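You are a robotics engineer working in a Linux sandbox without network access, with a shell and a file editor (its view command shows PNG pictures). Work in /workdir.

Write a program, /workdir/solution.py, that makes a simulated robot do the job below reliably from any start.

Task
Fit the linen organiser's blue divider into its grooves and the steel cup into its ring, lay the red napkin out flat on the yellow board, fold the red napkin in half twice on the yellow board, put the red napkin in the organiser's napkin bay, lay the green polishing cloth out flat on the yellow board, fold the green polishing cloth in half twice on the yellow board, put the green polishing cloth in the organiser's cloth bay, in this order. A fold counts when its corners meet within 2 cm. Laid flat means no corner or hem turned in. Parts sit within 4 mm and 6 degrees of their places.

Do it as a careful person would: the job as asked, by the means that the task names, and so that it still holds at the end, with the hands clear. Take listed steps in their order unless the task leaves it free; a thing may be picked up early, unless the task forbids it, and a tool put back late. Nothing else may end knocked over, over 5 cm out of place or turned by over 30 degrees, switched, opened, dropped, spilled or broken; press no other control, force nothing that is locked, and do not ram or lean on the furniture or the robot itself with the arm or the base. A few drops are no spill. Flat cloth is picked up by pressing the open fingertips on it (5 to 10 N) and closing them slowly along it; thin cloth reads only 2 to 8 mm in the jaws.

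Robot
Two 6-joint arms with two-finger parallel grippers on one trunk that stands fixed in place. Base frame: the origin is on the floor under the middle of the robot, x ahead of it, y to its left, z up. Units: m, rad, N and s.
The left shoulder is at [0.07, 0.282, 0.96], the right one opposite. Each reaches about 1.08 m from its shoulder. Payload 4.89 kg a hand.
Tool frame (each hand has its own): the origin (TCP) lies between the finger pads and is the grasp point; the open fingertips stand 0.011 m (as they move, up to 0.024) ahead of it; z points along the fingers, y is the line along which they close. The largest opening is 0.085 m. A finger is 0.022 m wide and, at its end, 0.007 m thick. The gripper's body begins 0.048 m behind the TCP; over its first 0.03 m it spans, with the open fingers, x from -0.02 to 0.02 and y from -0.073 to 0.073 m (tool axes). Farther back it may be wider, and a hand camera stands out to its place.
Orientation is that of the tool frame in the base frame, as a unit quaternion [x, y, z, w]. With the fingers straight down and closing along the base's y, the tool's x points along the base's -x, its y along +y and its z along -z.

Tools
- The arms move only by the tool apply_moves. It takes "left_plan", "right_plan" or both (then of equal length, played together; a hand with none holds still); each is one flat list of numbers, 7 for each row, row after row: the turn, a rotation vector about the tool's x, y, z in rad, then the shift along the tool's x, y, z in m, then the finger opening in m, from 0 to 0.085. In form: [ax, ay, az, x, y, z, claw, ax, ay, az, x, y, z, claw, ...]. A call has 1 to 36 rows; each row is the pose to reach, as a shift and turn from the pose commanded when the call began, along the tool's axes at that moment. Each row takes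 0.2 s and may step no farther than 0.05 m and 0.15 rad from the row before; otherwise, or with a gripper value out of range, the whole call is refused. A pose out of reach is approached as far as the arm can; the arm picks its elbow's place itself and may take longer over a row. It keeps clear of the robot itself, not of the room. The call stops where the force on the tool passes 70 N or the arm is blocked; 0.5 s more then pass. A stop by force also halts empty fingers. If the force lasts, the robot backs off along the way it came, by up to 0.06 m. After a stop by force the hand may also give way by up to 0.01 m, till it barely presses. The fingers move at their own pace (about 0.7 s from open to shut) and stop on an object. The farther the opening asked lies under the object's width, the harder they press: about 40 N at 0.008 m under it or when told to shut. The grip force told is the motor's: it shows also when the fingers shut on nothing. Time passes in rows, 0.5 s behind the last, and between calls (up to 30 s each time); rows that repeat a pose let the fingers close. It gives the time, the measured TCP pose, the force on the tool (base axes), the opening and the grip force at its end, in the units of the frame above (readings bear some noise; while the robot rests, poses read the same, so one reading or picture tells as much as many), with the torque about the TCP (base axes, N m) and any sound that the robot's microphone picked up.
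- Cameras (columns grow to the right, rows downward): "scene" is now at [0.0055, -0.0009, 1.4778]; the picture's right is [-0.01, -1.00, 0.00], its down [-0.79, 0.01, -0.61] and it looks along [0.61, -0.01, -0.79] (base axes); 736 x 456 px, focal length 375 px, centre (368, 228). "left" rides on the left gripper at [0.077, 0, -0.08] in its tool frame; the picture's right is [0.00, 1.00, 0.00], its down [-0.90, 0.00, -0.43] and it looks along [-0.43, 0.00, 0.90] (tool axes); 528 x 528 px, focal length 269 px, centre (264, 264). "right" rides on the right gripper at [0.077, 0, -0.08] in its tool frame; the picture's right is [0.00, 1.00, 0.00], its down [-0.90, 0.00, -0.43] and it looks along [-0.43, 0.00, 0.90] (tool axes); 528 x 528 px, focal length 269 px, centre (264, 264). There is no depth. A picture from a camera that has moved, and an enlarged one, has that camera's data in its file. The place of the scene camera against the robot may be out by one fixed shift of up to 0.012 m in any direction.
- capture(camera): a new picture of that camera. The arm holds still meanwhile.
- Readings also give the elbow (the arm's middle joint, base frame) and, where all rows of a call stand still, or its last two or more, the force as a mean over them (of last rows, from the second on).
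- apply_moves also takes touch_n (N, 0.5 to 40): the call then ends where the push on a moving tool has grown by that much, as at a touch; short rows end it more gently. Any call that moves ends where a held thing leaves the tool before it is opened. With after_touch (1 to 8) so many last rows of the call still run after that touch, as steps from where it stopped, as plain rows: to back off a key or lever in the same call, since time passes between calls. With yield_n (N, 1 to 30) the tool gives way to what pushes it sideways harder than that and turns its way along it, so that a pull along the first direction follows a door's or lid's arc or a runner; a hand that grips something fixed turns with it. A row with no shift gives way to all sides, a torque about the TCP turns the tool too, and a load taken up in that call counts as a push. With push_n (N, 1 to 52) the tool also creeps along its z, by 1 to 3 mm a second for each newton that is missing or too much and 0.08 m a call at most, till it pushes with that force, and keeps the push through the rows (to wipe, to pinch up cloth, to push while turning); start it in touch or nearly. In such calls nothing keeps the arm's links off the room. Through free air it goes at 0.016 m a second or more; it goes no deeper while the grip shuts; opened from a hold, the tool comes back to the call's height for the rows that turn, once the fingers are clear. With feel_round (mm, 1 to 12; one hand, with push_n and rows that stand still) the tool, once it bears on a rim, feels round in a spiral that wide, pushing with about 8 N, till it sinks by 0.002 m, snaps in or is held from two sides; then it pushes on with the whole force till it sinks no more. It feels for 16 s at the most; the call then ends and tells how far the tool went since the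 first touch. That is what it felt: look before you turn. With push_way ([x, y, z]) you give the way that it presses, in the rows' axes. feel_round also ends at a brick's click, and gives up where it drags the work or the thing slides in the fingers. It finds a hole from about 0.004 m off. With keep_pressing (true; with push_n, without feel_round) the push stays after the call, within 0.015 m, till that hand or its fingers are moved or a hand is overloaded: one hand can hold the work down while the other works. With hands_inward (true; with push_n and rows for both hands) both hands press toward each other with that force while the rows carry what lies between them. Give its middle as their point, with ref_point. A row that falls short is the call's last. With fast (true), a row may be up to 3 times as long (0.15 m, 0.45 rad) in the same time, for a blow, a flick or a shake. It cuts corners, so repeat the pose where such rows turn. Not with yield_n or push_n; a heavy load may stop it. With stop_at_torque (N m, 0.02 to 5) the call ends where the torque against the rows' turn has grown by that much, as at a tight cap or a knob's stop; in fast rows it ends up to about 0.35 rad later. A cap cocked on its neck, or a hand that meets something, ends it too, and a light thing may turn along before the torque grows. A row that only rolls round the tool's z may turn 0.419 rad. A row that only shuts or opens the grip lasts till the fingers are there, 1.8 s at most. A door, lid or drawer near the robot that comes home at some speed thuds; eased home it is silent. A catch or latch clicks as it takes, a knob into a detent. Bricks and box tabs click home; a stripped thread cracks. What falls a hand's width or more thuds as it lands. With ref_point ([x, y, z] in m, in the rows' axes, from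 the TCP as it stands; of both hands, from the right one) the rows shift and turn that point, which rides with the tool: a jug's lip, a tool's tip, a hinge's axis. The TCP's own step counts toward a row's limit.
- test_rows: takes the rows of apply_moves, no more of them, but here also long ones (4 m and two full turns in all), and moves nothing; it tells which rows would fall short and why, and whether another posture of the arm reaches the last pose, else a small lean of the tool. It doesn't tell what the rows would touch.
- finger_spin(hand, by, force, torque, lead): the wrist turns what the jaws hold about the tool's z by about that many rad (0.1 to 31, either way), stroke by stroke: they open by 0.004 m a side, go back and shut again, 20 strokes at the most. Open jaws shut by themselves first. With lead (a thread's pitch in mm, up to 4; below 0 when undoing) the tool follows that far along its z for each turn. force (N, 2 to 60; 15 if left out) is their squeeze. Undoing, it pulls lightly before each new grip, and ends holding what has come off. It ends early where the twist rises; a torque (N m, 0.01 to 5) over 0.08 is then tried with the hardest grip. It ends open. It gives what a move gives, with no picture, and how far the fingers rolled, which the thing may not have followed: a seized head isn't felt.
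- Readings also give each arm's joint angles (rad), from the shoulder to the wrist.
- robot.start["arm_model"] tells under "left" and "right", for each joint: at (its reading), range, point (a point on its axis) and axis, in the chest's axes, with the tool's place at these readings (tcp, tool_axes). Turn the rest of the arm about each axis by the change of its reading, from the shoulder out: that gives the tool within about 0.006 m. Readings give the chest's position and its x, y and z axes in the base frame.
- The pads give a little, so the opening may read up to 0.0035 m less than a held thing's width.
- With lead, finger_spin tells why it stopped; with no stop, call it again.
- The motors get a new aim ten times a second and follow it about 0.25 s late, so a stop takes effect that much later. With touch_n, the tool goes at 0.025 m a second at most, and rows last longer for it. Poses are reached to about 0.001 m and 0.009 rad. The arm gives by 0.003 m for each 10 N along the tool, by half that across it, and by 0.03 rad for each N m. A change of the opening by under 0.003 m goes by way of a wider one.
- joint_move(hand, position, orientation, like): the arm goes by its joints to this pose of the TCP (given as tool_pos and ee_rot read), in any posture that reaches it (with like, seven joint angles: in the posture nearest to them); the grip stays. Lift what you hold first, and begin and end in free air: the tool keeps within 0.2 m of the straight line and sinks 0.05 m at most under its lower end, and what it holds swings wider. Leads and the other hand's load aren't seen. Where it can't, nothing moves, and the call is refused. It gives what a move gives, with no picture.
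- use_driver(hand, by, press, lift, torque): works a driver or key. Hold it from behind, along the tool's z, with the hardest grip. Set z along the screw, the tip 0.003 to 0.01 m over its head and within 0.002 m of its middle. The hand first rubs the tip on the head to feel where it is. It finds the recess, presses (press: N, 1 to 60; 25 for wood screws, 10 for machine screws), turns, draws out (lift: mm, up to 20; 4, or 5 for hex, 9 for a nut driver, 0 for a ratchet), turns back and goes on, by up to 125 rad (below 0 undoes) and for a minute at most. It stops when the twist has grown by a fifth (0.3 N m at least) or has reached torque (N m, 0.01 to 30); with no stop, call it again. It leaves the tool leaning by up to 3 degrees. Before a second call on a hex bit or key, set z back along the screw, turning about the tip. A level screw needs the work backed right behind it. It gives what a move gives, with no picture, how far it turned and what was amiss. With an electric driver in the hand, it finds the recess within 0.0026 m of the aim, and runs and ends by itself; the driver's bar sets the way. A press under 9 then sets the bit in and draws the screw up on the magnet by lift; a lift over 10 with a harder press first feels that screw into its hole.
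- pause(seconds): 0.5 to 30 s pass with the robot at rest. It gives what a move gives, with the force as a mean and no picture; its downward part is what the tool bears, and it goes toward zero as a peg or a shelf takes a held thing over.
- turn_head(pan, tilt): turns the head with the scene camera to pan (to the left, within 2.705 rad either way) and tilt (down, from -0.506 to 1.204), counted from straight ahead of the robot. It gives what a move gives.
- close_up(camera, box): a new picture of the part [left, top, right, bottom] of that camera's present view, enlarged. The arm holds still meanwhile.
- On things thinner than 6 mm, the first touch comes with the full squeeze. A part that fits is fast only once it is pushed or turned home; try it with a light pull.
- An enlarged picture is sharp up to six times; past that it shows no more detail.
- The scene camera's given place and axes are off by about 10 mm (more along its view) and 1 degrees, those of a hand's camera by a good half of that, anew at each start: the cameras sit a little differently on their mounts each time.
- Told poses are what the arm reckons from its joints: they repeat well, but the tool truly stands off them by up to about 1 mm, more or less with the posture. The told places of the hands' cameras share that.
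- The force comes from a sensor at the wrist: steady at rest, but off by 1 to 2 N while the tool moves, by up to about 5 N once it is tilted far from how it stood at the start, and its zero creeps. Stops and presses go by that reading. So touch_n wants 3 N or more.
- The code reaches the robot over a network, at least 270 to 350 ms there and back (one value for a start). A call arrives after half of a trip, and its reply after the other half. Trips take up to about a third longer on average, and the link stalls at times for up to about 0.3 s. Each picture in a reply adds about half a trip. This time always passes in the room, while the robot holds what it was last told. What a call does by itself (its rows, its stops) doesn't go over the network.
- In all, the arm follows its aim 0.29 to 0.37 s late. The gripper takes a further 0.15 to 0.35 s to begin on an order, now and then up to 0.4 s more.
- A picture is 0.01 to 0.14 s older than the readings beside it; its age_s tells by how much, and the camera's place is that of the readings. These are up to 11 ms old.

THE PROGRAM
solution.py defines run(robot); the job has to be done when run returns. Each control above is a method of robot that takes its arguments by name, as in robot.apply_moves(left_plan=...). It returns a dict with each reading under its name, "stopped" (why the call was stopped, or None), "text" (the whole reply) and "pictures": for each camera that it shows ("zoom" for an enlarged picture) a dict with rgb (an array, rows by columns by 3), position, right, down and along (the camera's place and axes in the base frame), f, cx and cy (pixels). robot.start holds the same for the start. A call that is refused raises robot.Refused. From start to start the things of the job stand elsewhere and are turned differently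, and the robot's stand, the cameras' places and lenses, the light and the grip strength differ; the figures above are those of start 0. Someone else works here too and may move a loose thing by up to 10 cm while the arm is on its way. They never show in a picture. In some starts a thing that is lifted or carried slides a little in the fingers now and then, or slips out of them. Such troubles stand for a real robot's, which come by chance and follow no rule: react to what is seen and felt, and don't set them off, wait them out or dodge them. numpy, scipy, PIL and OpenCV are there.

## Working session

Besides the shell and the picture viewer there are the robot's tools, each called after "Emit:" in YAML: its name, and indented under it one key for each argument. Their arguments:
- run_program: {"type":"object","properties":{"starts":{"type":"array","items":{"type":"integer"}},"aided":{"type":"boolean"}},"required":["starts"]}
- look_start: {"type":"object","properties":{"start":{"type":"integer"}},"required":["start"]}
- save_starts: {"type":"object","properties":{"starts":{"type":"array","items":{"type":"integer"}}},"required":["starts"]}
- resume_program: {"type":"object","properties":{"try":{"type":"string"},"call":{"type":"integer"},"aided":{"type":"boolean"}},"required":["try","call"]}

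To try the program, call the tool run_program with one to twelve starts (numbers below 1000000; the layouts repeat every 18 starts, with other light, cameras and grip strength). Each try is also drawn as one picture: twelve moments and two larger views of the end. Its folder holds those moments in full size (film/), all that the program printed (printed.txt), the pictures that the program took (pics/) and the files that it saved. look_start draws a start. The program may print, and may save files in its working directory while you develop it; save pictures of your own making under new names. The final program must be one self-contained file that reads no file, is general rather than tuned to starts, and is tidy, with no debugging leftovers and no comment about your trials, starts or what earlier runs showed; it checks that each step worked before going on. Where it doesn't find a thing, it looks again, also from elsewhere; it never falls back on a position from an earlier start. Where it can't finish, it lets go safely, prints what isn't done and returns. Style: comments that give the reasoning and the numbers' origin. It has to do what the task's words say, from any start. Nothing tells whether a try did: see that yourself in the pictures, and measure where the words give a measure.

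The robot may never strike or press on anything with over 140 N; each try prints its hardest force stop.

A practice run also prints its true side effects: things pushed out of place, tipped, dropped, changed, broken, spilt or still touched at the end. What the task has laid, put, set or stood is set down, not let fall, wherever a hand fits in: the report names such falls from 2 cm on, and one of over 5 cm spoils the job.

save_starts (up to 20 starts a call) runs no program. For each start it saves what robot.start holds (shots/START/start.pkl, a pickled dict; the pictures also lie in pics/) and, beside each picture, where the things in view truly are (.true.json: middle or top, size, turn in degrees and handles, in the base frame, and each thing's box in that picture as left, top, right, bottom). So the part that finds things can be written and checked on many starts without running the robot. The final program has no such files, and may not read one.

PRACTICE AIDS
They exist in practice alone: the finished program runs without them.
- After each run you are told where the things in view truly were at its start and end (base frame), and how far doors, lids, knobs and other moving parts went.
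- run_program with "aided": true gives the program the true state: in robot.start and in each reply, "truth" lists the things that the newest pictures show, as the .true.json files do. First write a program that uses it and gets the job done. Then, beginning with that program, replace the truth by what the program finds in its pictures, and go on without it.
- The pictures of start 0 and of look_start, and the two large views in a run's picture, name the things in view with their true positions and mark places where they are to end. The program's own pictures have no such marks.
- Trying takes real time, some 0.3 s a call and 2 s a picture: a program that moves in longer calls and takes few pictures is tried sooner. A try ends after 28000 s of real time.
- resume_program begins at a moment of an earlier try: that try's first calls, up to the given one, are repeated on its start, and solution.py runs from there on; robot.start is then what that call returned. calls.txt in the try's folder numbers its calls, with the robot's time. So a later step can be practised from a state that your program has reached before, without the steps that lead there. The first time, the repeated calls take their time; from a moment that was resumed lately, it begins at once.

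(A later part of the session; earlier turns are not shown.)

```bash
mkdir -p /workdir/dev && cd /workdir/dev && cat > lib0.py <<'EOF'
import time, pickle
import numpy as np
import cv2
from scipy.spatial.transform import Rotation as Rot

UP = np.array([0., 0., 1.])
def unit(v):
    v = np.asarray(v, float); return v / np.linalg.norm(v)
def down_frame(close_dir, lean=0.0):
    """fingers down, closing along close_dir; lean>0 swings the fingertips toward tool -x"""
    y = unit([close_dir[0], close_dir[1], 0]); z = -UP; x = np.cross(y, z)
    R = np.column_stack([x, y, z])
    return R @ Rot.from_rotvec([0, -lean, 0]).as_matrix()
def heading(a, lean=0.0):
    return down_frame([-np.sin(a), np.cos(a)], lean)

class Bot:
    def __init__(s, robot):
        s.r = robot; s.last = dict(robot.start); s.claw = {'left': .085, 'right': .085}; s.n = 0
        s.truth = {}
        s.note(robot.start)
        for h in s.claw: s.claw[h] = min(.085, robot.start[h + '_finger_gap'])
    def note(s, rep):
        s.last.update(rep)
        tr = rep.get('truth')
        if tr:
            for t in (tr['things'] if isinstance(tr, dict) else tr): s.truth[t['name']] = t
        return rep
    def pos(s, h): return np.array(s.last[h + '_tool_pos'])
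    def rot(s, h): return Rot.from_quat(s.last[h + '_ee_rot']).as_matrix()
    def gap(s, h): return s.last[h + '_finger_gap']
    def force(s, h): return np.array(s.last[h + '_ft_force'])
    def play(s, paths, **kw):
        """paths: hand -> list of (p,R,claw)"""
        n = max(len(v) for v in paths.values())
        for k in range(0, n, 36):
            args = {}
            for h, path in paths.items():
                path = list(path) + [path[-1]] * (n - len(path))
                p0, R0 = s.pos(h), s.rot(h); rows = []
                for p, R, c in path[k:k + 36]:
                    rows += list(Rot.from_matrix(R0.T @ R).as_rotvec()) + list(R0.T @ (p - p0)) + [c]
                    s.claw[h] = c
                args[h + '_plan'] = [float(x) for x in rows]
            rep = s.note(s.r.apply_moves(**args, **kw))
            if rep['stopped']: break
        return rep
    def line(s, a, b, n):
        rv = Rot.from_matrix(a[1].T @ b[1]).as_rotvec()
        return [(a[0] + (b[0] - a[0]) * t, a[1] @ Rot.from_rotvec(rv * t).as_matrix(), b[2]) for t in np.arange(1, n + 1) / n]
    def go(s, goals, step=.04, turn=.12, hold=0, **kw):
        """goals: hand -> (p,R,claw) or list of them"""
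        goals = {h: (g if isinstance(g, list) else [g]) for h, g in goals.items()}
        cur = {h: (s.pos(h), s.rot(h), s.claw[h]) for h in goals}
        paths = {h: [] for h in goals}
        for i in range(max(len(g) for g in goals.values())):
            nxt = {}
            for h, g in goals.items():
                p, R, c = g[min(i, len(g) - 1)]
                nxt[h] = (cur[h][0] if p is None else np.array(p, float), cur[h][1] if R is None else R, cur[h][2] if c is None else c)
            n = max(max(np.linalg.norm(nxt[h][0] - cur[h][0]) / step, Rot.from_matrix(cur[h][1].T @ nxt[h][1]).magnitude() / turn) for h in goals)
            n = max(1, int(np.ceil(n)))
            for h in goals: paths[h] += s.line(cur[h], nxt[h], n)
            cur = nxt
        for h in goals: paths[h] += [paths[h][-1]] * hold
        return s.play(paths, **kw)
    def snap(s, cam, name=None, box=None):
        rep = s.note(s.r.capture(camera=cam) if box is None else s.r.close_up(camera=cam, box=box))
        pic = rep['pictures'][cam if box is None else 'zoom']
        if name:
            cv2.imwrite(f'my_{name}.png', pic['rgb'][..., ::-1])
            pickle.dump((pic, dict(s.truth)), open(f'my_{name}.pkl', 'wb'))
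        return pic
    def show(s, tag, hs=('left', 'right')):
        print(tag, 't=%.1f' % s.last['clock'], s.last['stopped'], *[f"{h[0]}: p={s.pos(h).round(4).tolist()} F={s.force(h).round(1).tolist()} gap={s.gap(h)} gf={s.last[h+'_finger_force']}" for h in hs], flush=True)
def project(pic, P):
    d = np.asarray(P, float) - pic['position']
    z = d @ pic['along']
    return np.stack([pic['cx'] + pic['f'] * (d @ pic['right']) / z, pic['cy'] + pic['f'] * (d @ pic['down']) / z], -1)
def zoom_on(b, cam, P, half, name):
    pic = b.snap(cam); c = project(pic, P)
    h, w = pic['rgb'].shape[:2]
    x = int(np.clip(c[0], half, w - half)); y = int(np.clip(c[1], half, h - half))
    return b.snap(cam, name, [x - half, y - half, x + half, y + half])
def board_frame(b):
    t = b.truth['yellow board']; a = np.radians(t['yaw'])
    o = np.array([t['top'][0], t['top'][1], 0]); u = np.array([np.cos(a), np.sin(a), 0]); v = np.array([-np.sin(a), np.cos(a), 0])
    return (lambda x, y, z: o + x * u + y * v + z * UP), u, v, o
EOF
cat > e1.py <<'EOF'
def run(robot):
    import os
    print(os.getcwd(), [m for m in dir(robot) if not m.startswith('_')])
    b = Bot(robot)
    print(type(robot.start['truth']), robot.start['truth'])
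    B, u, v, o = board_frame(b)
    t0 = time.time()
    zoom_on(b, 'scene', B(0.22, 0.05, .75), 70, 'scene_org')
    zoom_on(b, 'scene', B(-0.27, 0.03, .74), 110, 'scene_cloth')
    print('t', time.time() - t0)
    rep = b.go({'right': (B(0.2, 0.03, .88), heading(0.3, .2), .085), 'left': (B(-0.1, 0.2, .9), heading(-0.3, 0), .085)})
    print(rep['text']); print(rep.keys(), rep['pictures'].keys() if 'pictures' in rep else None)
    print('t', time.time() - t0)
    b.snap('right', 'r1'); b.snap('left', 'l1')
    zoom_on(b, 'right', B(0.18, 0.0375, .76), 50, 'groove1')
    zoom_on(b, 'right', B(0.343, 0.0375, .76), 50, 'groove2')
    zoom_on(b, 'right', B(0.14, 0.18, .76), 70, 'ring')
    zoom_on(b, 'left', B(0.0, 0.19, .76), 100, 'div')
    print('t', time.time() - t0)
    rep = b.go({'right': (B(0.21, 0.04, .85), heading(0.785, .2), .085), 'left': (B(-0.2, 0.08, .9), heading(-0.3, 0), .085)})
    b.show('b')
    b.snap('right', 'r2'); b.snap('left', 'l2')
    zoom_on(b, 'right', B(0.18, 0.0375, .76), 50, 'groove3')
    zoom_on(b, 'right', B(0.343, 0.0375, .76), 50, 'groove4')
    rep = b.note(robot.pause(seconds=5)); print(rep['text'])
    print('t', time.time() - t0)
EOF
cat lib0.py e1.py > ../solution.py
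```

```text
(no output)
```

Emit:
run_program:
  starts: [3]
  aided: true

```text
start 3: the program ran to its end; ended at 21 s after 23 calls; force stops 0; side effects: none; picture: runs/002_start3/film.png
truly, at the start (base frame, m): divider middle [0.796, 0.122, 0.773], turned -44.0 degrees; straw cup middle [0.684, 0.228, 0.775], turned 147.0 degrees; red napkin middle [0.421, 0.115, 0.74], its own corners [[0.251, 0.095, 0.709], [0.443, -0.061, 0.74], [0.592, 0.143, 0.746], [0.39, 0.287, 0.74]], 100% lying open; yellow board top [0.651, -0.01, 0.744], turned -45.0 degrees; organiser's napkin bay top [0.799, -0.229, 0.745], turned -45.0 degrees; green polishing cloth middle [0.553, 0.311, 0.738], its own corners [[0.377, 0.292, 0.707], [0.549, 0.128, 0.742], [0.733, 0.314, 0.741], [0.562, 0.476, 0.703]], 98% lying open; organiser's cloth bay top [0.922, -0.106, 0.745], turned -45.0 degrees; linen organiser middle [0.84, -0.147, 0.757], turned -45.0 degrees; measure leaflet middle [0.885, 0.529, 0.873], turned 45.0 degrees; divider rest middle [0.796, 0.122, 0.75], turned -44.0 degrees; valve spring middle [0.933, 0.17, 0.763], turned 135.0 degrees; plunger middle [0.99, 0.226, 0.777], turned 135.0 degrees
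truly, at the end (base frame, m): divider middle [0.796, 0.122, 0.773], turned -44.0 degrees; straw cup middle [0.684, 0.228, 0.775], turned 147.0 degrees; red napkin middle [0.421, 0.115, 0.74], its own corners [[0.251, 0.095, 0.709], [0.443, -0.061, 0.74], [0.592, 0.143, 0.746], [0.39, 0.287, 0.74]], 100% lying open; yellow board top [0.651, -0.01, 0.744], turned -45.0 degrees; organiser's napkin bay top [0.799, -0.229, 0.745], turned -45.0 degrees; green polishing cloth middle [0.553, 0.311, 0.738], its own corners [[0.377, 0.292, 0.707], [0.549, 0.128, 0.742], [0.733, 0.314, 0.741], [0.562, 0.476, 0.703]], 98% lying open; organiser's cloth bay top [0.922, -0.106, 0.745], turned -45.0 degrees; linen organiser middle [0.84, -0.147, 0.757], turned -45.0 degrees; divider rest middle [0.796, 0.122, 0.75], turned -44.0 degrees; chamber seal middle [0.993, 0.11, 0.761], turned 135.0 degrees; valve spring middle [0.933, 0.17, 0.763], turned 135.0 degrees; drying board middle [0.993, 0.166, 0.756], turned 45.0 degrees; chamber seal middle [1.05, 0.166, 0.761], turned 135.0 degrees; plunger middle [0.99, 0.226, 0.777], turned 135.0 degrees
op_z': [0.752, 0.802]}]
t 3.1647448539733887
clock: 4.2
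left_tool_pos: [0.7216, 0.2013, 0.9002]
left_ee_rot: [0.149, 0.989, 0.001, -0.002]
left_ft_force: [-0.5, 0.2, 0.1]
left_torque: [-0.06, -0.06, 0.01]
left_finger_gap: 0.0851
left_finger_force: 0.0
left_joint angles: [0.126, 0.579, 0.0, 1.449, 2.025, 1.573, -0.173]
left_elbow: [0.2902, 0.3841, 1.3159]
right_tool_pos: [0.8133, -0.1305, 0.8794]
right_ee_rot: [-0.15, 0.984, 0.014, 0.097]
right_ft_force: [-1.1, -1.0, -0.2]
right_torque: [0.11, -0.15, 0.01]
right_finger_gap: 0.0851
right_finger_force: 0.1
right_joint angles: [0.194, 0.77, 0.0, 1.243, 2.206, 1.552, -0.105]
right_elbow: [0.349, -0.3561, 1.265]
left joints allow a turn about the tool's z of: [2.793, -3.142]
right joints allow a turn about the tool's z of: [3.142, -2.967]
chest position: [0.0002, -0.0002, 0.9598]
chest axes: [[1.0, -0.0001, -0.0001], [0.0001, 1.0, 0.0001], [0.0001, -0.0001, 1.0]]
head pan, tilt: [0.096, 0.946]
dict_keys(['stopped', 'text', 'clock', 'left_tool_pos', 'left_ee_rot', 'left_ft_force', 'left_torque', 'left_finger_gap', 'left_finger_force', 'left_joint angles', 'left_elbow', 'right_tool_pos', 'right_ee_rot', 'right_ft_force', 'right_torque', 'right_finger_gap', 'right_finger_force', 'right_joint angles', 'right_elbow', "left joints allow a turn about the tool's z of", "right joints allow a turn about the tool's z of", 'chest position', 'chest axes', 'head pan, tilt', 'truth', 'pictures']) dict_keys([])
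t 4.203880071640015
t 11.52095341682434
b t=11.4 None l: p=[0.566, 0.1889, 0.8998] F=[0.2, 0.0, 0.1] gap=0.0851 gf=0.0 r: p=[0.8283, -0.1302, 0.8506] F=[-1.8, -0.9, 0.9] gap=0.0851 gf=0.1
clock: 20.4
left_tool_pos: [0.5662, 0.1888, 0.9]
left_ee_rot: [0.148, 0.989, 0.0, 0.001]
left_ft_force: [0.2, -0.1, -0.3]
left_mean force: [0.17, -0.16, -0.12]
left_torque: [0.01, 0.04, -0.01]
left_finger_gap: 0.0851
left_finger_force: 0.0
left_joint angles: [0.185, 0.284, 0.0, 1.901, 2.187, 1.571, -0.112]
left_elbow: [0.1759, 0.391, 1.368]
right_tool_pos: [0.8283, -0.1301, 0.8505]
right_ee_rot: [-0.378, 0.92, 0.038, 0.095]
right_ft_force: [-1.9, -0.9, 0.0]
right_mean force: [-1.56, -1.07, 0.41]
right_torque: [0.11, -0.25, 0.01]
right_finger_gap: 0.0851
right_finger_force: 0.0
right_joint angles: [0.162, 0.834, 0.0, 1.199, 2.203, 1.452, -0.607]
right_elbow: [0.3701, -0.3622, 1.245]
chest position: [0.0001, -0.0001, 0.9598]
chest axes: [[1.0, 0.0, 0.0], [0.0, 1.0, 0.0], [0.0, 0.0, 1.0]]
head pan, tilt: [0.096, 0.946]
t 20.20319175720215
```

```bash
cd /workdir; ls -R runs/002_start3 | head -80; head -c 1500 runs/002_start3/printed.txt; cat runs/002_start3/calls.txt
```

```text
runs/002_start3:
calls.txt
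film
film.png
my_div.pkl
my_div.png
my_groove1.pkl
my_groove1.png
my_groove2.pkl
my_groove2.png
my_groove3.pkl
my_groove3.png
my_groove4.pkl
my_groove4.png
my_l1.pkl
my_l1.png
my_l2.pkl
my_l2.png
my_r1.pkl
my_r1.png
my_r2.pkl
my_r2.png
my_ring.pkl
my_ring.png
my_scene_cloth.pkl
my_scene_cloth.png
my_scene_org.pkl
my_scene_org.png
pics
printed.txt
solution.py

runs/002_start3/film:
00_0s.png
01_0s.png
02_0s.png
03_1s.png
04_1s.png
05_7s.png
06_7s.png
07_12s.png
08_12s.png
09_20s.png
10_20s.png
11_21s.png

runs/002_start3/pics:
000_left.json
000_left.png
000_right.json
000_right.png
000_scene.json
000_scene.png
001_scene.json
001_scene.png
002_zoom.json
002_zoom.png
003_scene.json
003_scene.png
004_zoom.json
004_zoom.png
006_right.json
006_right.png
007_left.json
007_left.png
008_right.json
008_right.png
009_zoom.json
009_zoom.png
010_right.json
010_right.png
012_zoom.json
012_zoom.png
013_right.json
013_right.png
014_zoom.json
014_zoom.png
015_left.json
015_left.png
016_zoom.json
/workdir/runs/002_start3 ['Refused', 'start']
<class 'list'> [{'name': 'divider', 'centre': [0.796, 0.122, 0.773], 'size': [0.165, 0.005, 0.055], 'yaw': -44.0, 'tilt': 0, 'foot_top_z': [0.746, 0.801]}, {'name': 'straw cup', 'centre': [0.684, 0.228, 0.775], 'size': [0.05, 0.05, 0.07], 'yaw': 147.0, 'tilt': 0, 'foot_top_z': [0.74, 0.81]}, {'name': 'red napkin', 'centre': [0.421, 0.115, 0.74], 'corners': [[0.251, 0.095, 0.709], [0.443, -0.061, 0.74], [0.592, 0.143, 0.746], [0.39, 0.287, 0.74]], 'top_z': 0.747, 'own_corners': [[0.251, 0.095, 0.709], [0.443, -0.061, 0.74], [0.592, 0.143, 0.746], [0.39, 0.287, 0.74]], 'lies_open': 1.0}, {'name': 'yellow board', 'top': [0.651, -0.01, 0.744], 'size': [0.304, 0.294], 'yaw': -45.0}, {'name': "organiser's napkin bay", 'top': [0.799, -0.229, 0.745], 'size':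 [0.166, 0.166], 'yaw': -45.0}, {'name': 'green polishing cloth', 'centre': [0.553, 0.311, 0.738], 'corners': [[0.377, 0.292, 0.707], [0.549, 0.128, 0.742], [0.733, 0.314, 0.741], [0.562, 0.476, 0.703]], 'top_z': 0.747, 'own_corners': [[0.377, 0.292, 0.707], [0.549, 0.128, 0.742], [0.733, 0.314, 0.741], [0.562, 0.476, 0.703]], 'lies_open': 0.98}, {'name': "organiser's cloth bay", 'top': [0.922, -0.106, 0.745], 'size': [0.166, 0.166], 'yaw': -45.0}, {'name': 'linen organiser', 'centre': [0.84, -0.147, 0.757], 'size': [0.235, 0.35, 0.035], 'yaw': -45.0, 'tilt': 0, 'foot_top_z': [0.74, 0.775]}, {'name': 'measure leaflet', 'centre': [0.885, 0.529, 0.873], 'size': [0.42, 0.193, 0.265], 'yaw1 0.2 s capture
2 0.7 s close_up
3 1.2 s capture
4 1.8 s close_up
5 4.2 s apply_moves
6 4.5 s capture
7 5.1 s capture
8 5.6 s capture
9 6.1 s close_up
10 6.6 s capture
11 7.1 s close_up
12 7.6 s capture
13 8.2 s close_up
14 8.7 s capture
15 9.2 s close_up
16 11.4 s apply_moves
17 11.8 s capture
18 12.3 s capture
19 12.8 s capture
20 13.4 s close_up
21 13.9 s capture
22 14.4 s close_up
23 20.4 s pause
```

View /workdir/runs/002_start3/my_scene_org.png

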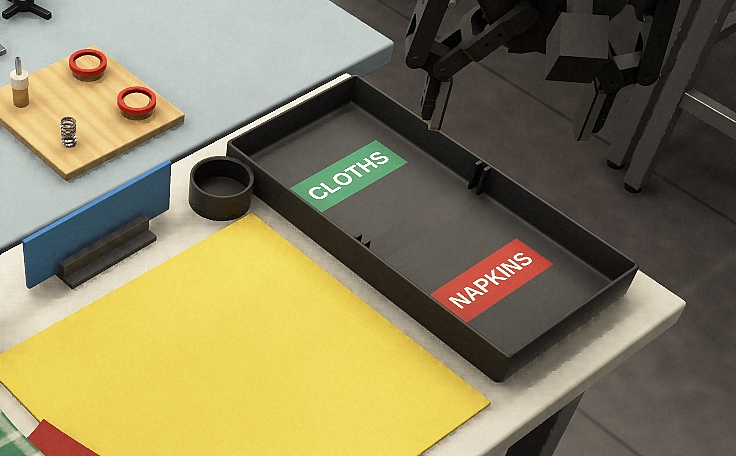

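View /workdir/runs/002_start3/my_scene_cloth.png

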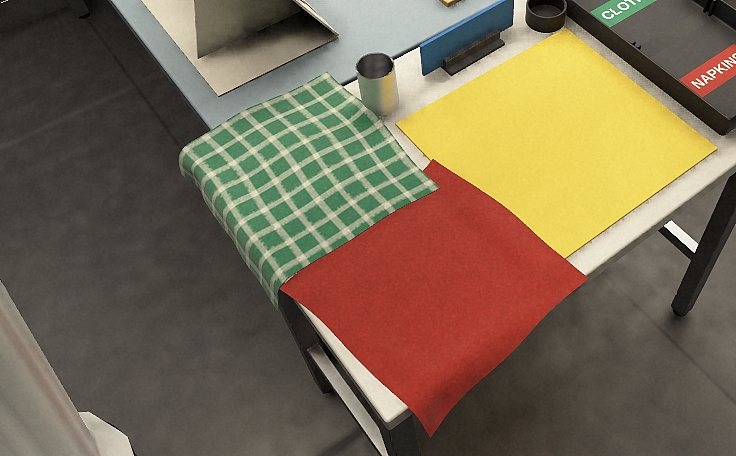

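```bash
cd /workdir/dev && cat > mont.py <<'EOF'
import sys, cv2, numpy as np
def mont(ims, cols, size=None):
    if size: ims=[cv2.resize(i,(size,int(size*i.shape[0]/i.shape[1])),interpolation=cv2.INTER_AREA) for i in ims]
    h=max(i.shape[0] for i in ims); w=max(i.shape[1] for i in ims)
    ims=[np.pad(i,((0,h-i.shape[0]),(0,w-i.shape[1]),(0,0))) for i in ims]
    while len(ims)%cols: ims.append(ims[0]*0)
    return np.vstack([np.hstack(ims[r:r+cols]) for r in range(0,len(ims),cols)])
if __name__=='__main__':
    cols=int(sys.argv[1]); size=int(sys.argv[2]); ims=[]
    for f in sys.argv[3:]:
        i=cv2.imread(f); 
        if size: i=cv2.resize(i,(size,int(size*i.shape[0]/i.shape[1])),interpolation=cv2.INTER_AREA)
        cv2.putText(i,f.split('/')[-1][:-4],(3,14),0,.5,(255,0,255),1); ims.append(i)
    cv2.imwrite('/tmp/m.png',mont(ims,cols))
EOF
cd ../runs/002_start3; python3 -c "
import cv2,glob,json
for f in sorted(glob.glob('my*.png')): print(f,cv2.imread(f).shape)
"; cat pics/009_zoom.json; python3 ../../dev/mont.py 3 500 my_r1.png my_l1.png my_groove1.png my_groove2.png my_ring.png my_div.png my_r2.png my_l2.png my_groove4.png
```

```text
my_div.png (528, 528, 3)
my_groove1.png (528, 528, 3)
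my_groove2.png (528, 528, 3)
my_groove3.png (528, 528, 3)
my_groove4.png (528, 528, 3)
my_l1.png (528, 528, 3)
my_l2.png (528, 528, 3)
my_r1.png (528, 528, 3)
my_r2.png (528, 528, 3)
my_ring.png (528, 528, 3)
my_scene_cloth.png (456, 736, 3)
my_scene_org.png (456, 736, 3)
{"position": [0.7262, -0.1577, 0.9427], "right": [-0.2968, 0.955, -0.0029], "down": [0.7636, 0.2391, 0.5999], "along": [0.5735, 0.1758, -0.8001], "f": 1422.4, "cx": 110.9, "cy": 538.6, "age_s": 0.029}
```

View /tmp/m.png

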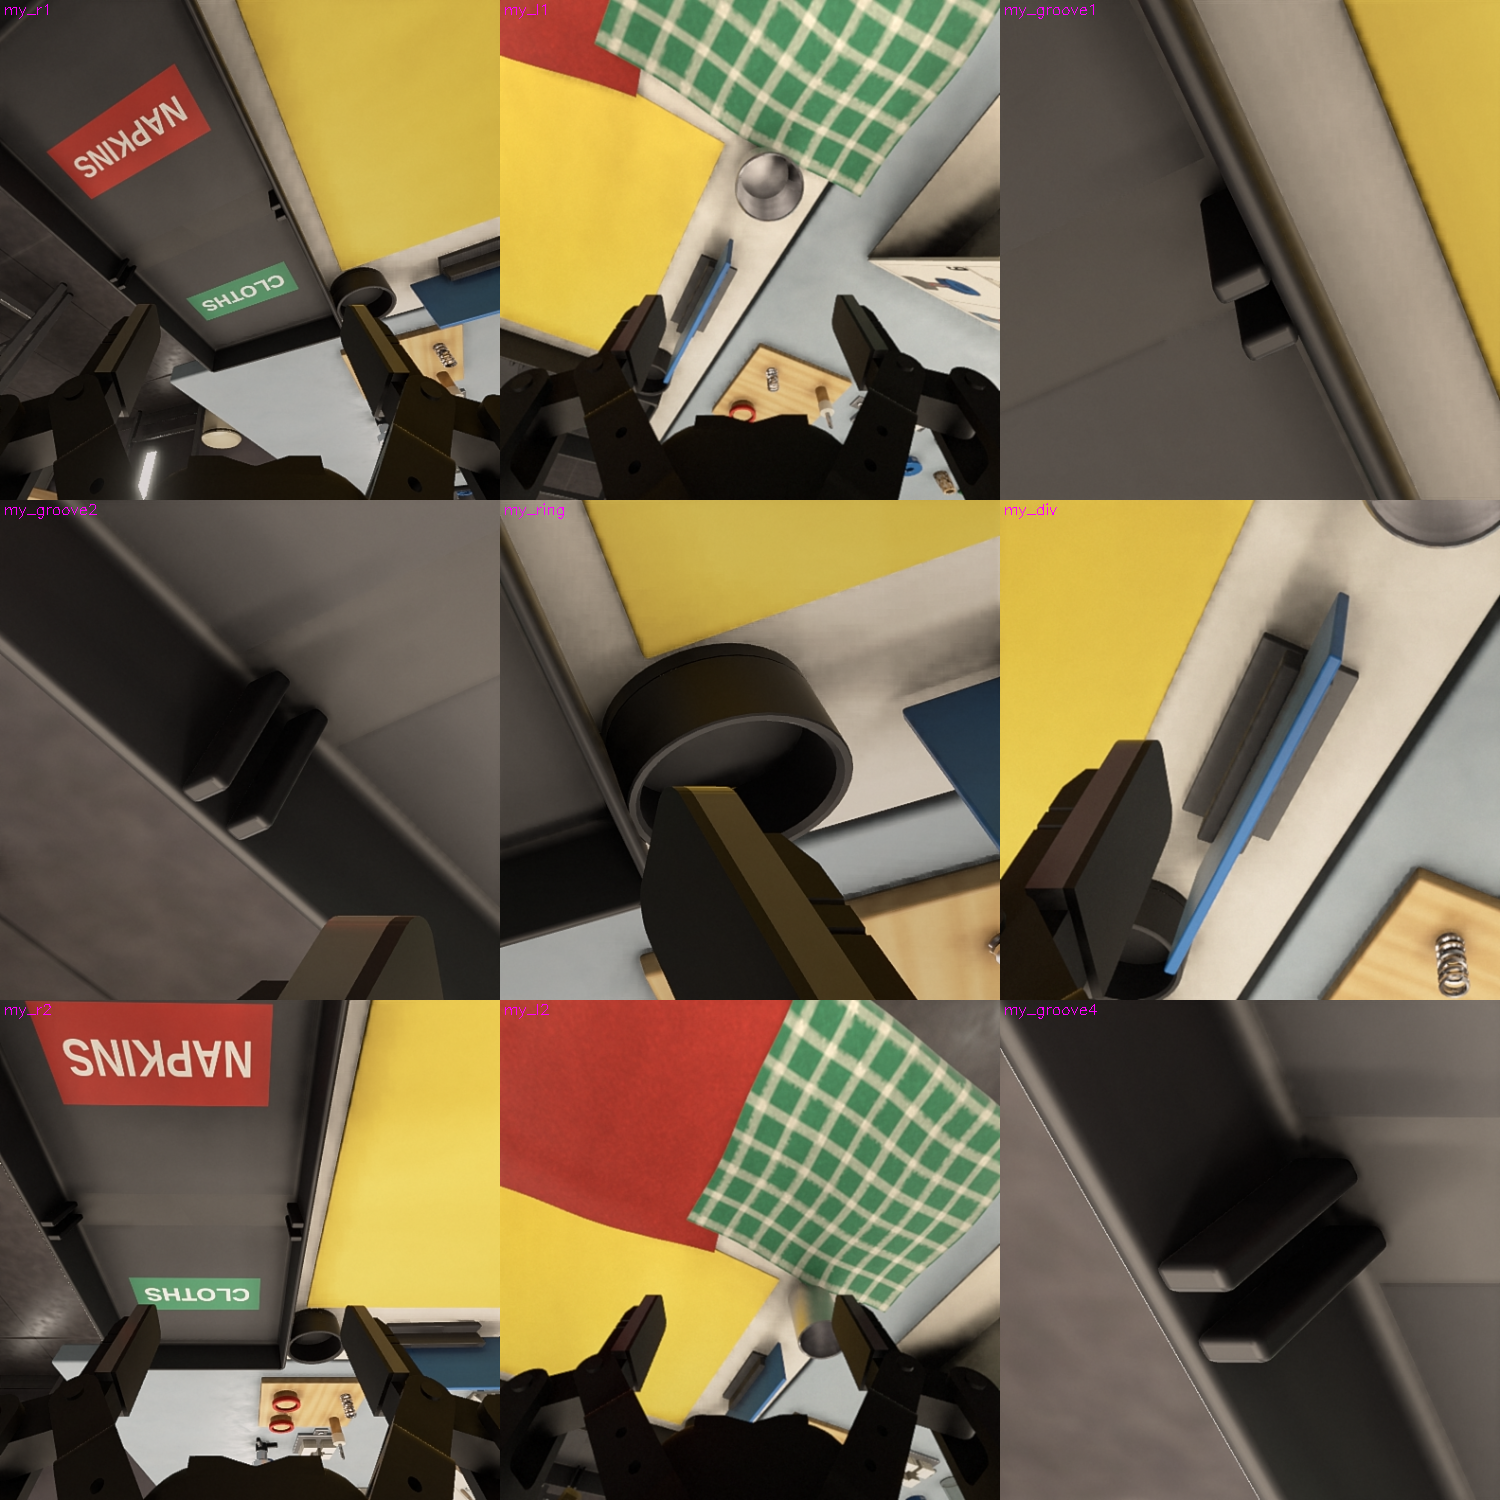

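```bash
cd /workdir/dev && cat >> lib0.py <<'EOF'
def cloth(b, name, tag=''):
    t = b.truth[name]; B, u, v, o = board_frame(b)
    c = np.array(t['own_corners']) - o
    c = np.stack([c @ u, c @ v, c[:, 2]], 1)
    print(tag, name[:5], c.round(3).tolist(), 'top', t['top_z'], 'open', t['lies_open'], {k: t[k] for k in t if k not in ('name', 'centre', 'corners', 'top_z', 'own_corners', 'lies_open')}, flush=True)
    return c
RED = 'red napkin'; GREEN = 'green polishing cloth'
EOF
cat > e2.py <<'EOF'
def run(robot):
    b = Bot(robot)
    B, u, v, o = board_frame(b)
    t0 = time.time()
    c = cloth(b, RED); cloth(b, GREEN)
    m = (c[1] + c[2]) / 2
    R = down_frame(v)
    P = B(m[0] - 0.05, m[1], 0)
    b.go({'right': (P + UP * .80, R, .04), 'left': (B(-0.1, 0.25, .95), heading(-1.2, .3), .085)})
    b.show('above')
    b.go({'right': (P + UP * .775, R, .04)})
    b.go({'right': (P + UP * .74, R, .04)}, step=.004, touch_n=4)
    b.show('touch'); print(b.last['text'])
    b.snap('right', 'a_touch')
    p = b.pos('right')
    rep = b.play({'right': [(p, R, .04)] * 3 + [(p, R, g) for g in np.linspace(.036, 0, 10)] + [(p, R, 0)] * 3}, push_n=7)
    b.show('closed'); print(rep['text'])
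    b.snap('right', 'b_closed')
    zoom_on(b, 'scene', P + UP * .75, 70, 'b_scene')
    cloth(b, RED); cloth(b, GREEN)
    print('real', time.time() - t0)
    p = b.pos('right')
    b.go({'right': (p + UP * .02, R, 0)}, step=.01)
    b.show('lift')
    b.snap('right', 'c_lift'); zoom_on(b, 'scene', P + UP * .75, 70, 'c_scene')
    cloth(b, RED); cloth(b, GREEN)
    d = B(0.125 - 0.05, 0, 0) - P
    b.go({'right': (p + UP * .02 + d, R, 0)}, step=.02)
    b.show('drag')
    b.snap('right', 'd_drag'); zoom_on(b, 'scene', B(-.1, 0, .75), 110, 'd_scene')
    cloth(b, RED); cloth(b, GREEN)
    print('real', time.time() - t0)
    b.go({'right': (p + UP * .006 + d, R, 0)}, step=.01)
    b.go({'right': (p + UP * .006 + d, R, .04)}, hold=3)
    b.go({'right': (p + UP * .12 + d, R, .04)})
    b.show('free')
    b.snap('right', 'e_free'); zoom_on(b, 'scene', B(-.1, 0, .75), 110, 'e_scene')
    cloth(b, RED); cloth(b, GREEN)
    print('real', time.time() - t0)
EOF
cat lib0.py e2.py > ../solution.py
```

```text
(no output)
```

Emit:
run_program:
  starts: [3]
  aided: true

```text
start 3: the program ran to its end; ended at 30 s after 22 calls; force stops 0; side effects: none; picture: runs/003_start3/film.png
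truly, at the start (base frame, m): divider middle [0.796, 0.122, 0.773], turned -44.0 degrees; straw cup middle [0.684, 0.228, 0.775], turned 147.0 degrees; red napkin middle [0.421, 0.115, 0.74], its own corners [[0.251, 0.095, 0.709], [0.443, -0.061, 0.74], [0.592, 0.143, 0.746], [0.39, 0.287, 0.74]], 100% lying open; yellow board top [0.651, -0.01, 0.744], turned -45.0 degrees; organiser's napkin bay top [0.799, -0.229, 0.745], turned -45.0 degrees; green polishing cloth middle [0.553, 0.311, 0.738], its own corners [[0.377, 0.292, 0.707], [0.549, 0.128, 0.742], [0.733, 0.314, 0.741], [0.562, 0.476, 0.703]], 98% lying open; organiser's cloth bay top [0.922, -0.106, 0.745], turned -45.0 degrees; linen organiser middle [0.84, -0.147, 0.757], turned -45.0 degrees; measure leaflet middle [0.885, 0.529, 0.873], turned 45.0 degrees; divider rest middle [0.796, 0.122, 0.75], turned -44.0 degrees; valve spring middle [0.933, 0.17, 0.763], turned 135.0 degrees; plunger middle [0.99, 0.226, 0.777], turned 135.0 degrees
truly, at the end (base frame, m): divider middle [0.796, 0.122, 0.773], turned -44.0 degrees; straw cup middle [0.684, 0.228, 0.775], turned 147.0 degrees; red napkin middle [0.642, -0.023, 0.747], its own corners [[0.481, -0.025, 0.745], [0.674, -0.183, 0.745], [0.798, 0.005, 0.745], [0.575, 0.116, 0.745]], 84% lying open; yellow board top [0.651, -0.01, 0.744], turned -45.0 degrees; organiser's napkin bay top [0.799, -0.229, 0.745], turned -45.0 degrees; green polishing cloth middle [0.553, 0.311, 0.738], its own corners [[0.377, 0.292, 0.707], [0.549, 0.127, 0.741], [0.733, 0.314, 0.741], [0.562, 0.476, 0.703]], 98% lying open; organiser's cloth bay top [0.922, -0.106, 0.745], turned -45.0 degrees; linen organiser middle [0.84, -0.147, 0.757], turned -45.0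 degrees; divider rest middle [0.796, 0.122, 0.75], turned -44.0 degrees; valve spring middle [0.933, 0.17, 0.763], turned 135.0 degrees; plunger middle [0.99, 0.226, 0.777], turned 135.0 degrees; drying board middle [0.993, 0.166, 0.756], turned 45.0 degrees; chamber seal middle [0.993, 0.11, 0.761], turned 135.0 degrees; measure leaflet middle [0.885, 0.529, 0.873], turned 45.0 degrees; chamber seal middle [1.05, 0.166, 0.761], turned 135.0 degrees
 0.0765, 0.7648] F=[-0.2, 0.1, 5.6] gap=0.0017 gf=42.6
clock: 13.2
left_tool_pos: [0.757, 0.2373, 0.9502]
left_ee_rot: [0.557, 0.817, -0.083, 0.124]
left_ft_force: [-0.2, 0.2, -0.6]
left_mean force: [-0.37, 0.37, -0.23]
left_torque: [-0.07, -0.04, -0.02]
left_finger_gap: 0.0851
left_finger_force: 0.1
left_joint angles: [-0.026, 0.517, 0.0, 1.473, 2.094, 1.29, -1.21]
left_elbow: [0.2702, 0.4191, 1.3299]
right_tool_pos: [0.4827, 0.0765, 0.7648]
right_ee_rot: [0.384, 0.924, 0.001, -0.001]
right_ft_force: [-0.2, 0.1, 5.6]
right_mean force: [-1.18, -0.91, 7.07]
right_torque: [0.14, -0.15, 0.02]
right_finger_gap: 0.0017
right_finger_force: 42.6
right_joint angles: [0.656, 0.679, 0.0, 1.7, 2.382, 1.567, 1.443]
right_elbow: [0.267, -0.251, 1.2909]
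right joints allow a turn about the tool's z of: [1.571, -4.363]
chest position: [0.0, -0.0001, 0.9598]
chest axes: [[1.0, 0.0, 0.0001], [0.0, 1.0, 0.0], [-0.0001, 0.0, 1.0]]
head pan, tilt: [0.096, 0.946]
 red n [[-0.339, -0.21, 0.716], [-0.107, -0.155, 0.744], [-0.143, 0.047, 0.749], [-0.388, 0.023, 0.741]] top 0.764 open 0.92 {}
 green [[-0.407, 0.02, 0.707], [-0.17, 0.025, 0.742], [-0.171, 0.287, 0.741], [-0.407, 0.281, 0.703]] top 0.747 open 0.98 {}
real 28.244772911071777
lift t=16.4 None l: p=[0.7571, 0.2373, 0.9501] F=[-0.3, 0.2, -0.4] gap=0.0851 gf=0.0 r: p=[0.4815, 0.076, 0.7821] F=[-0.5, -0.9, -1.0] gap=0.0017 gf=43.3
 red n [[-0.338, -0.211, 0.717], [-0.103, -0.151, 0.745], [-0.142, 0.047, 0.748], [-0.387, 0.024, 0.741]] top 0.78 open 0.93 {}
 green [[-0.407, 0.02, 0.707], [-0.17, 0.025, 0.742], [-0.171, 0.287, 0.741], [-0.407, 0.281, 0.703]] top 0.747 open 0.98 {}
drag t=21.7 None l: p=[0.7571, 0.2372, 0.9502] F=[-0.1, 0.4, -0.4] gap=0.0851 gf=0.0 r: p=[0.7057, -0.0619, 0.7845] F=[-1.4, -0.3, -0.4] gap=0.0017 gf=43.3
 red n [[-0.107, -0.132, 0.745], [0.14, -0.102, 0.745], [0.094, 0.111, 0.745], [-0.144, 0.036, 0.745]] top 0.782 open 0.82 {}
 green [[-0.407, 0.02, 0.707], [-0.169, 0.025, 0.741], [-0.171, 0.287, 0.741], [-0.407, 0.281, 0.703]] top 0.747 open 0.98 {}
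real 56.37957787513733
free t=28.2 None l: p=[0.7571, 0.2372, 0.9501] F=[0.0, 0.3, -0.2] gap=0.0851 gf=0.1 r: p=[0.7049, -0.0634, 0.8855] F=[-1.0, -0.3, -0.8] gap=0.0395 gf=0.0
 red n [[-0.11, -0.131, 0.745], [0.139, -0.106, 0.745], [0.093, 0.115, 0.745], [-0.143, 0.035, 0.745]] top 0.768 open 0.84 {}
 green [[-0.407, 0.02, 0.707], [-0.169, 0.025, 0.741], [-0.171, 0.287, 0.741], [-0.407, 0.281, 0.703]] top 0.747 open 0.98 {}
real 65.99169635772705
```

```bash
cd /workdir; cd $(ls -d runs/* | tail -1); cat printed.txt | grep -v -e chest -e elbow -e allow -e head; python3 ../../dev/mont.py 3 600 my_*.png
```

```text
 red n [[-0.357, -0.209, 0.709], [-0.111, -0.183, 0.74], [-0.15, 0.066, 0.746], [-0.395, 0.025, 0.74]] top 0.747 open 1.0 {}
 green [[-0.407, 0.02, 0.707], [-0.17, 0.025, 0.742], [-0.171, 0.287, 0.741], [-0.407, 0.281, 0.703]] top 0.747 open 0.98 {}
above t=3.1 None l: p=[0.757, 0.2372, 0.9502] F=[-0.5, 0.5, 0.1] gap=0.0851 gf=0.0 r: p=[0.4819, 0.0766, 0.7997] F=[-0.5, -0.8, 0.0] gap=0.0395 gf=0.1
touch t=6.2 stopped in row 5 (right hand): the force on the tool changed by as much as was asked; the commanded pose now lies on the row's line, as far along as the tool got l: p=[0.7571, 0.2373, 0.9501] F=[-0.2, 0.7, 0.0] gap=0.0851 gf=0.2 r: p=[0.4826, 0.076, 0.7634] F=[-0.6, 0.0, 1.0] gap=0.0395 gf=0.5
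clock: 6.2
left_tool_pos: [0.7571, 0.2373, 0.9501]
left_ee_rot: [0.557, 0.817, -0.083, 0.124]
left_ft_force: [-0.2, 0.7, 0.0]
left_torque: [-0.11, -0.05, -0.02]
left_finger_gap: 0.0851
left_finger_force: 0.2
left_joint angles: [-0.026, 0.517, 0.0, 1.473, 2.094, 1.29, -1.21]
right_tool_pos: [0.4826, 0.076, 0.7634]
right_ee_rot: [0.384, 0.923, 0.0, 0.001]
right_ft_force: [-0.6, 0.0, 1.0]
right_torque: [-0.01, -0.09, 0.03]
right_finger_gap: 0.0395
right_finger_force: 0.5
right_joint angles: [0.658, 0.681, 0.0, 1.703, 2.386, 1.573, 1.447]
stopped in row 5 (right hand): the force on the tool changed by as much as was asked; the commanded pose now lies on the row's line, as far along as the tool got
closed t=13.2 None l: p=[0.757, 0.2373, 0.9502] F=[-0.2, 0.2, -0.6] gap=0.0851 gf=0.1 r: p=[0.4827, 0.0765, 0.7648] F=[-0.2, 0.1, 5.6] gap=0.0017 gf=42.6
clock: 13.2
left_tool_pos: [0.757, 0.2373, 0.9502]
left_ee_rot: [0.557, 0.817, -0.083, 0.124]
left_ft_force: [-0.2, 0.2, -0.6]
left_mean force: [-0.37, 0.37, -0.23]
left_torque: [-0.07, -0.04, -0.02]
left_finger_gap: 0.0851
left_finger_force: 0.1
left_joint angles: [-0.026, 0.517, 0.0, 1.473, 2.094, 1.29, -1.21]
right_tool_pos: [0.4827, 0.0765, 0.7648]
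right_ee_rot: [0.384, 0.924, 0.001, -0.001]
right_ft_force: [-0.2, 0.1, 5.6]
right_mean force: [-1.18, -0.91, 7.07]
right_torque: [0.14, -0.15, 0.02]
right_finger_gap: 0.0017
right_finger_force: 42.6
right_joint angles: [0.656, 0.679, 0.0, 1.7, 2.382, 1.567, 1.443]
 red n [[-0.339, -0.21, 0.716], [-0.107, -0.155, 0.744], [-0.143, 0.047, 0.749], [-0.388, 0.023, 0.741]] top 0.764 open 0.92 {}
 green [[-0.407, 0.02, 0.707], [-0.17, 0.025, 0.742], [-0.171, 0.287, 0.741], [-0.407, 0.281, 0.703]] top 0.747 open 0.98 {}
real 28.244772911071777
lift t=16.4 None l: p=[0.7571, 0.2373, 0.9501] F=[-0.3, 0.2, -0.4] gap=0.0851 gf=0.0 r: p=[0.4815, 0.076, 0.7821] F=[-0.5, -0.9, -1.0] gap=0.0017 gf=43.3
 red n [[-0.338, -0.211, 0.717], [-0.103, -0.151, 0.745], [-0.142, 0.047, 0.748], [-0.387, 0.024, 0.741]] top 0.78 open 0.93 {}
 green [[-0.407, 0.02, 0.707], [-0.17, 0.025, 0.742], [-0.171, 0.287, 0.741], [-0.407, 0.281, 0.703]] top 0.747 open 0.98 {}
drag t=21.7 None l: p=[0.7571, 0.2372, 0.9502] F=[-0.1, 0.4, -0.4] gap=0.0851 gf=0.0 r: p=[0.7057, -0.0619, 0.7845] F=[-1.4, -0.3, -0.4] gap=0.0017 gf=43.3
 red n [[-0.107, -0.132, 0.745], [0.14, -0.102, 0.745], [0.094, 0.111, 0.745], [-0.144, 0.036, 0.745]] top 0.782 open 0.82 {}
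 green [[-0.407, 0.02, 0.707], [-0.169, 0.025, 0.741], [-0.171, 0.287, 0.741], [-0.407, 0.281, 0.703]] top 0.747 open 0.98 {}
real 56.37957787513733
free t=28.2 None l: p=[0.7571, 0.2372, 0.9501] F=[0.0, 0.3, -0.2] gap=0.0851 gf=0.1 r: p=[0.7049, -0.0634, 0.8855] F=[-1.0, -0.3, -0.8] gap=0.0395 gf=0.0
 red n [[-0.11, -0.131, 0.745], [0.139, -0.106, 0.745], [0.093, 0.115, 0.745], [-0.143, 0.035, 0.745]] top 0.768 open 0.84 {}
 green [[-0.407, 0.02, 0.707], [-0.169, 0.025, 0.741], [-0.171, 0.287, 0.741], [-0.407, 0.281, 0.703]] top 0.747 open 0.98 {}
real 65.99169635772705
```

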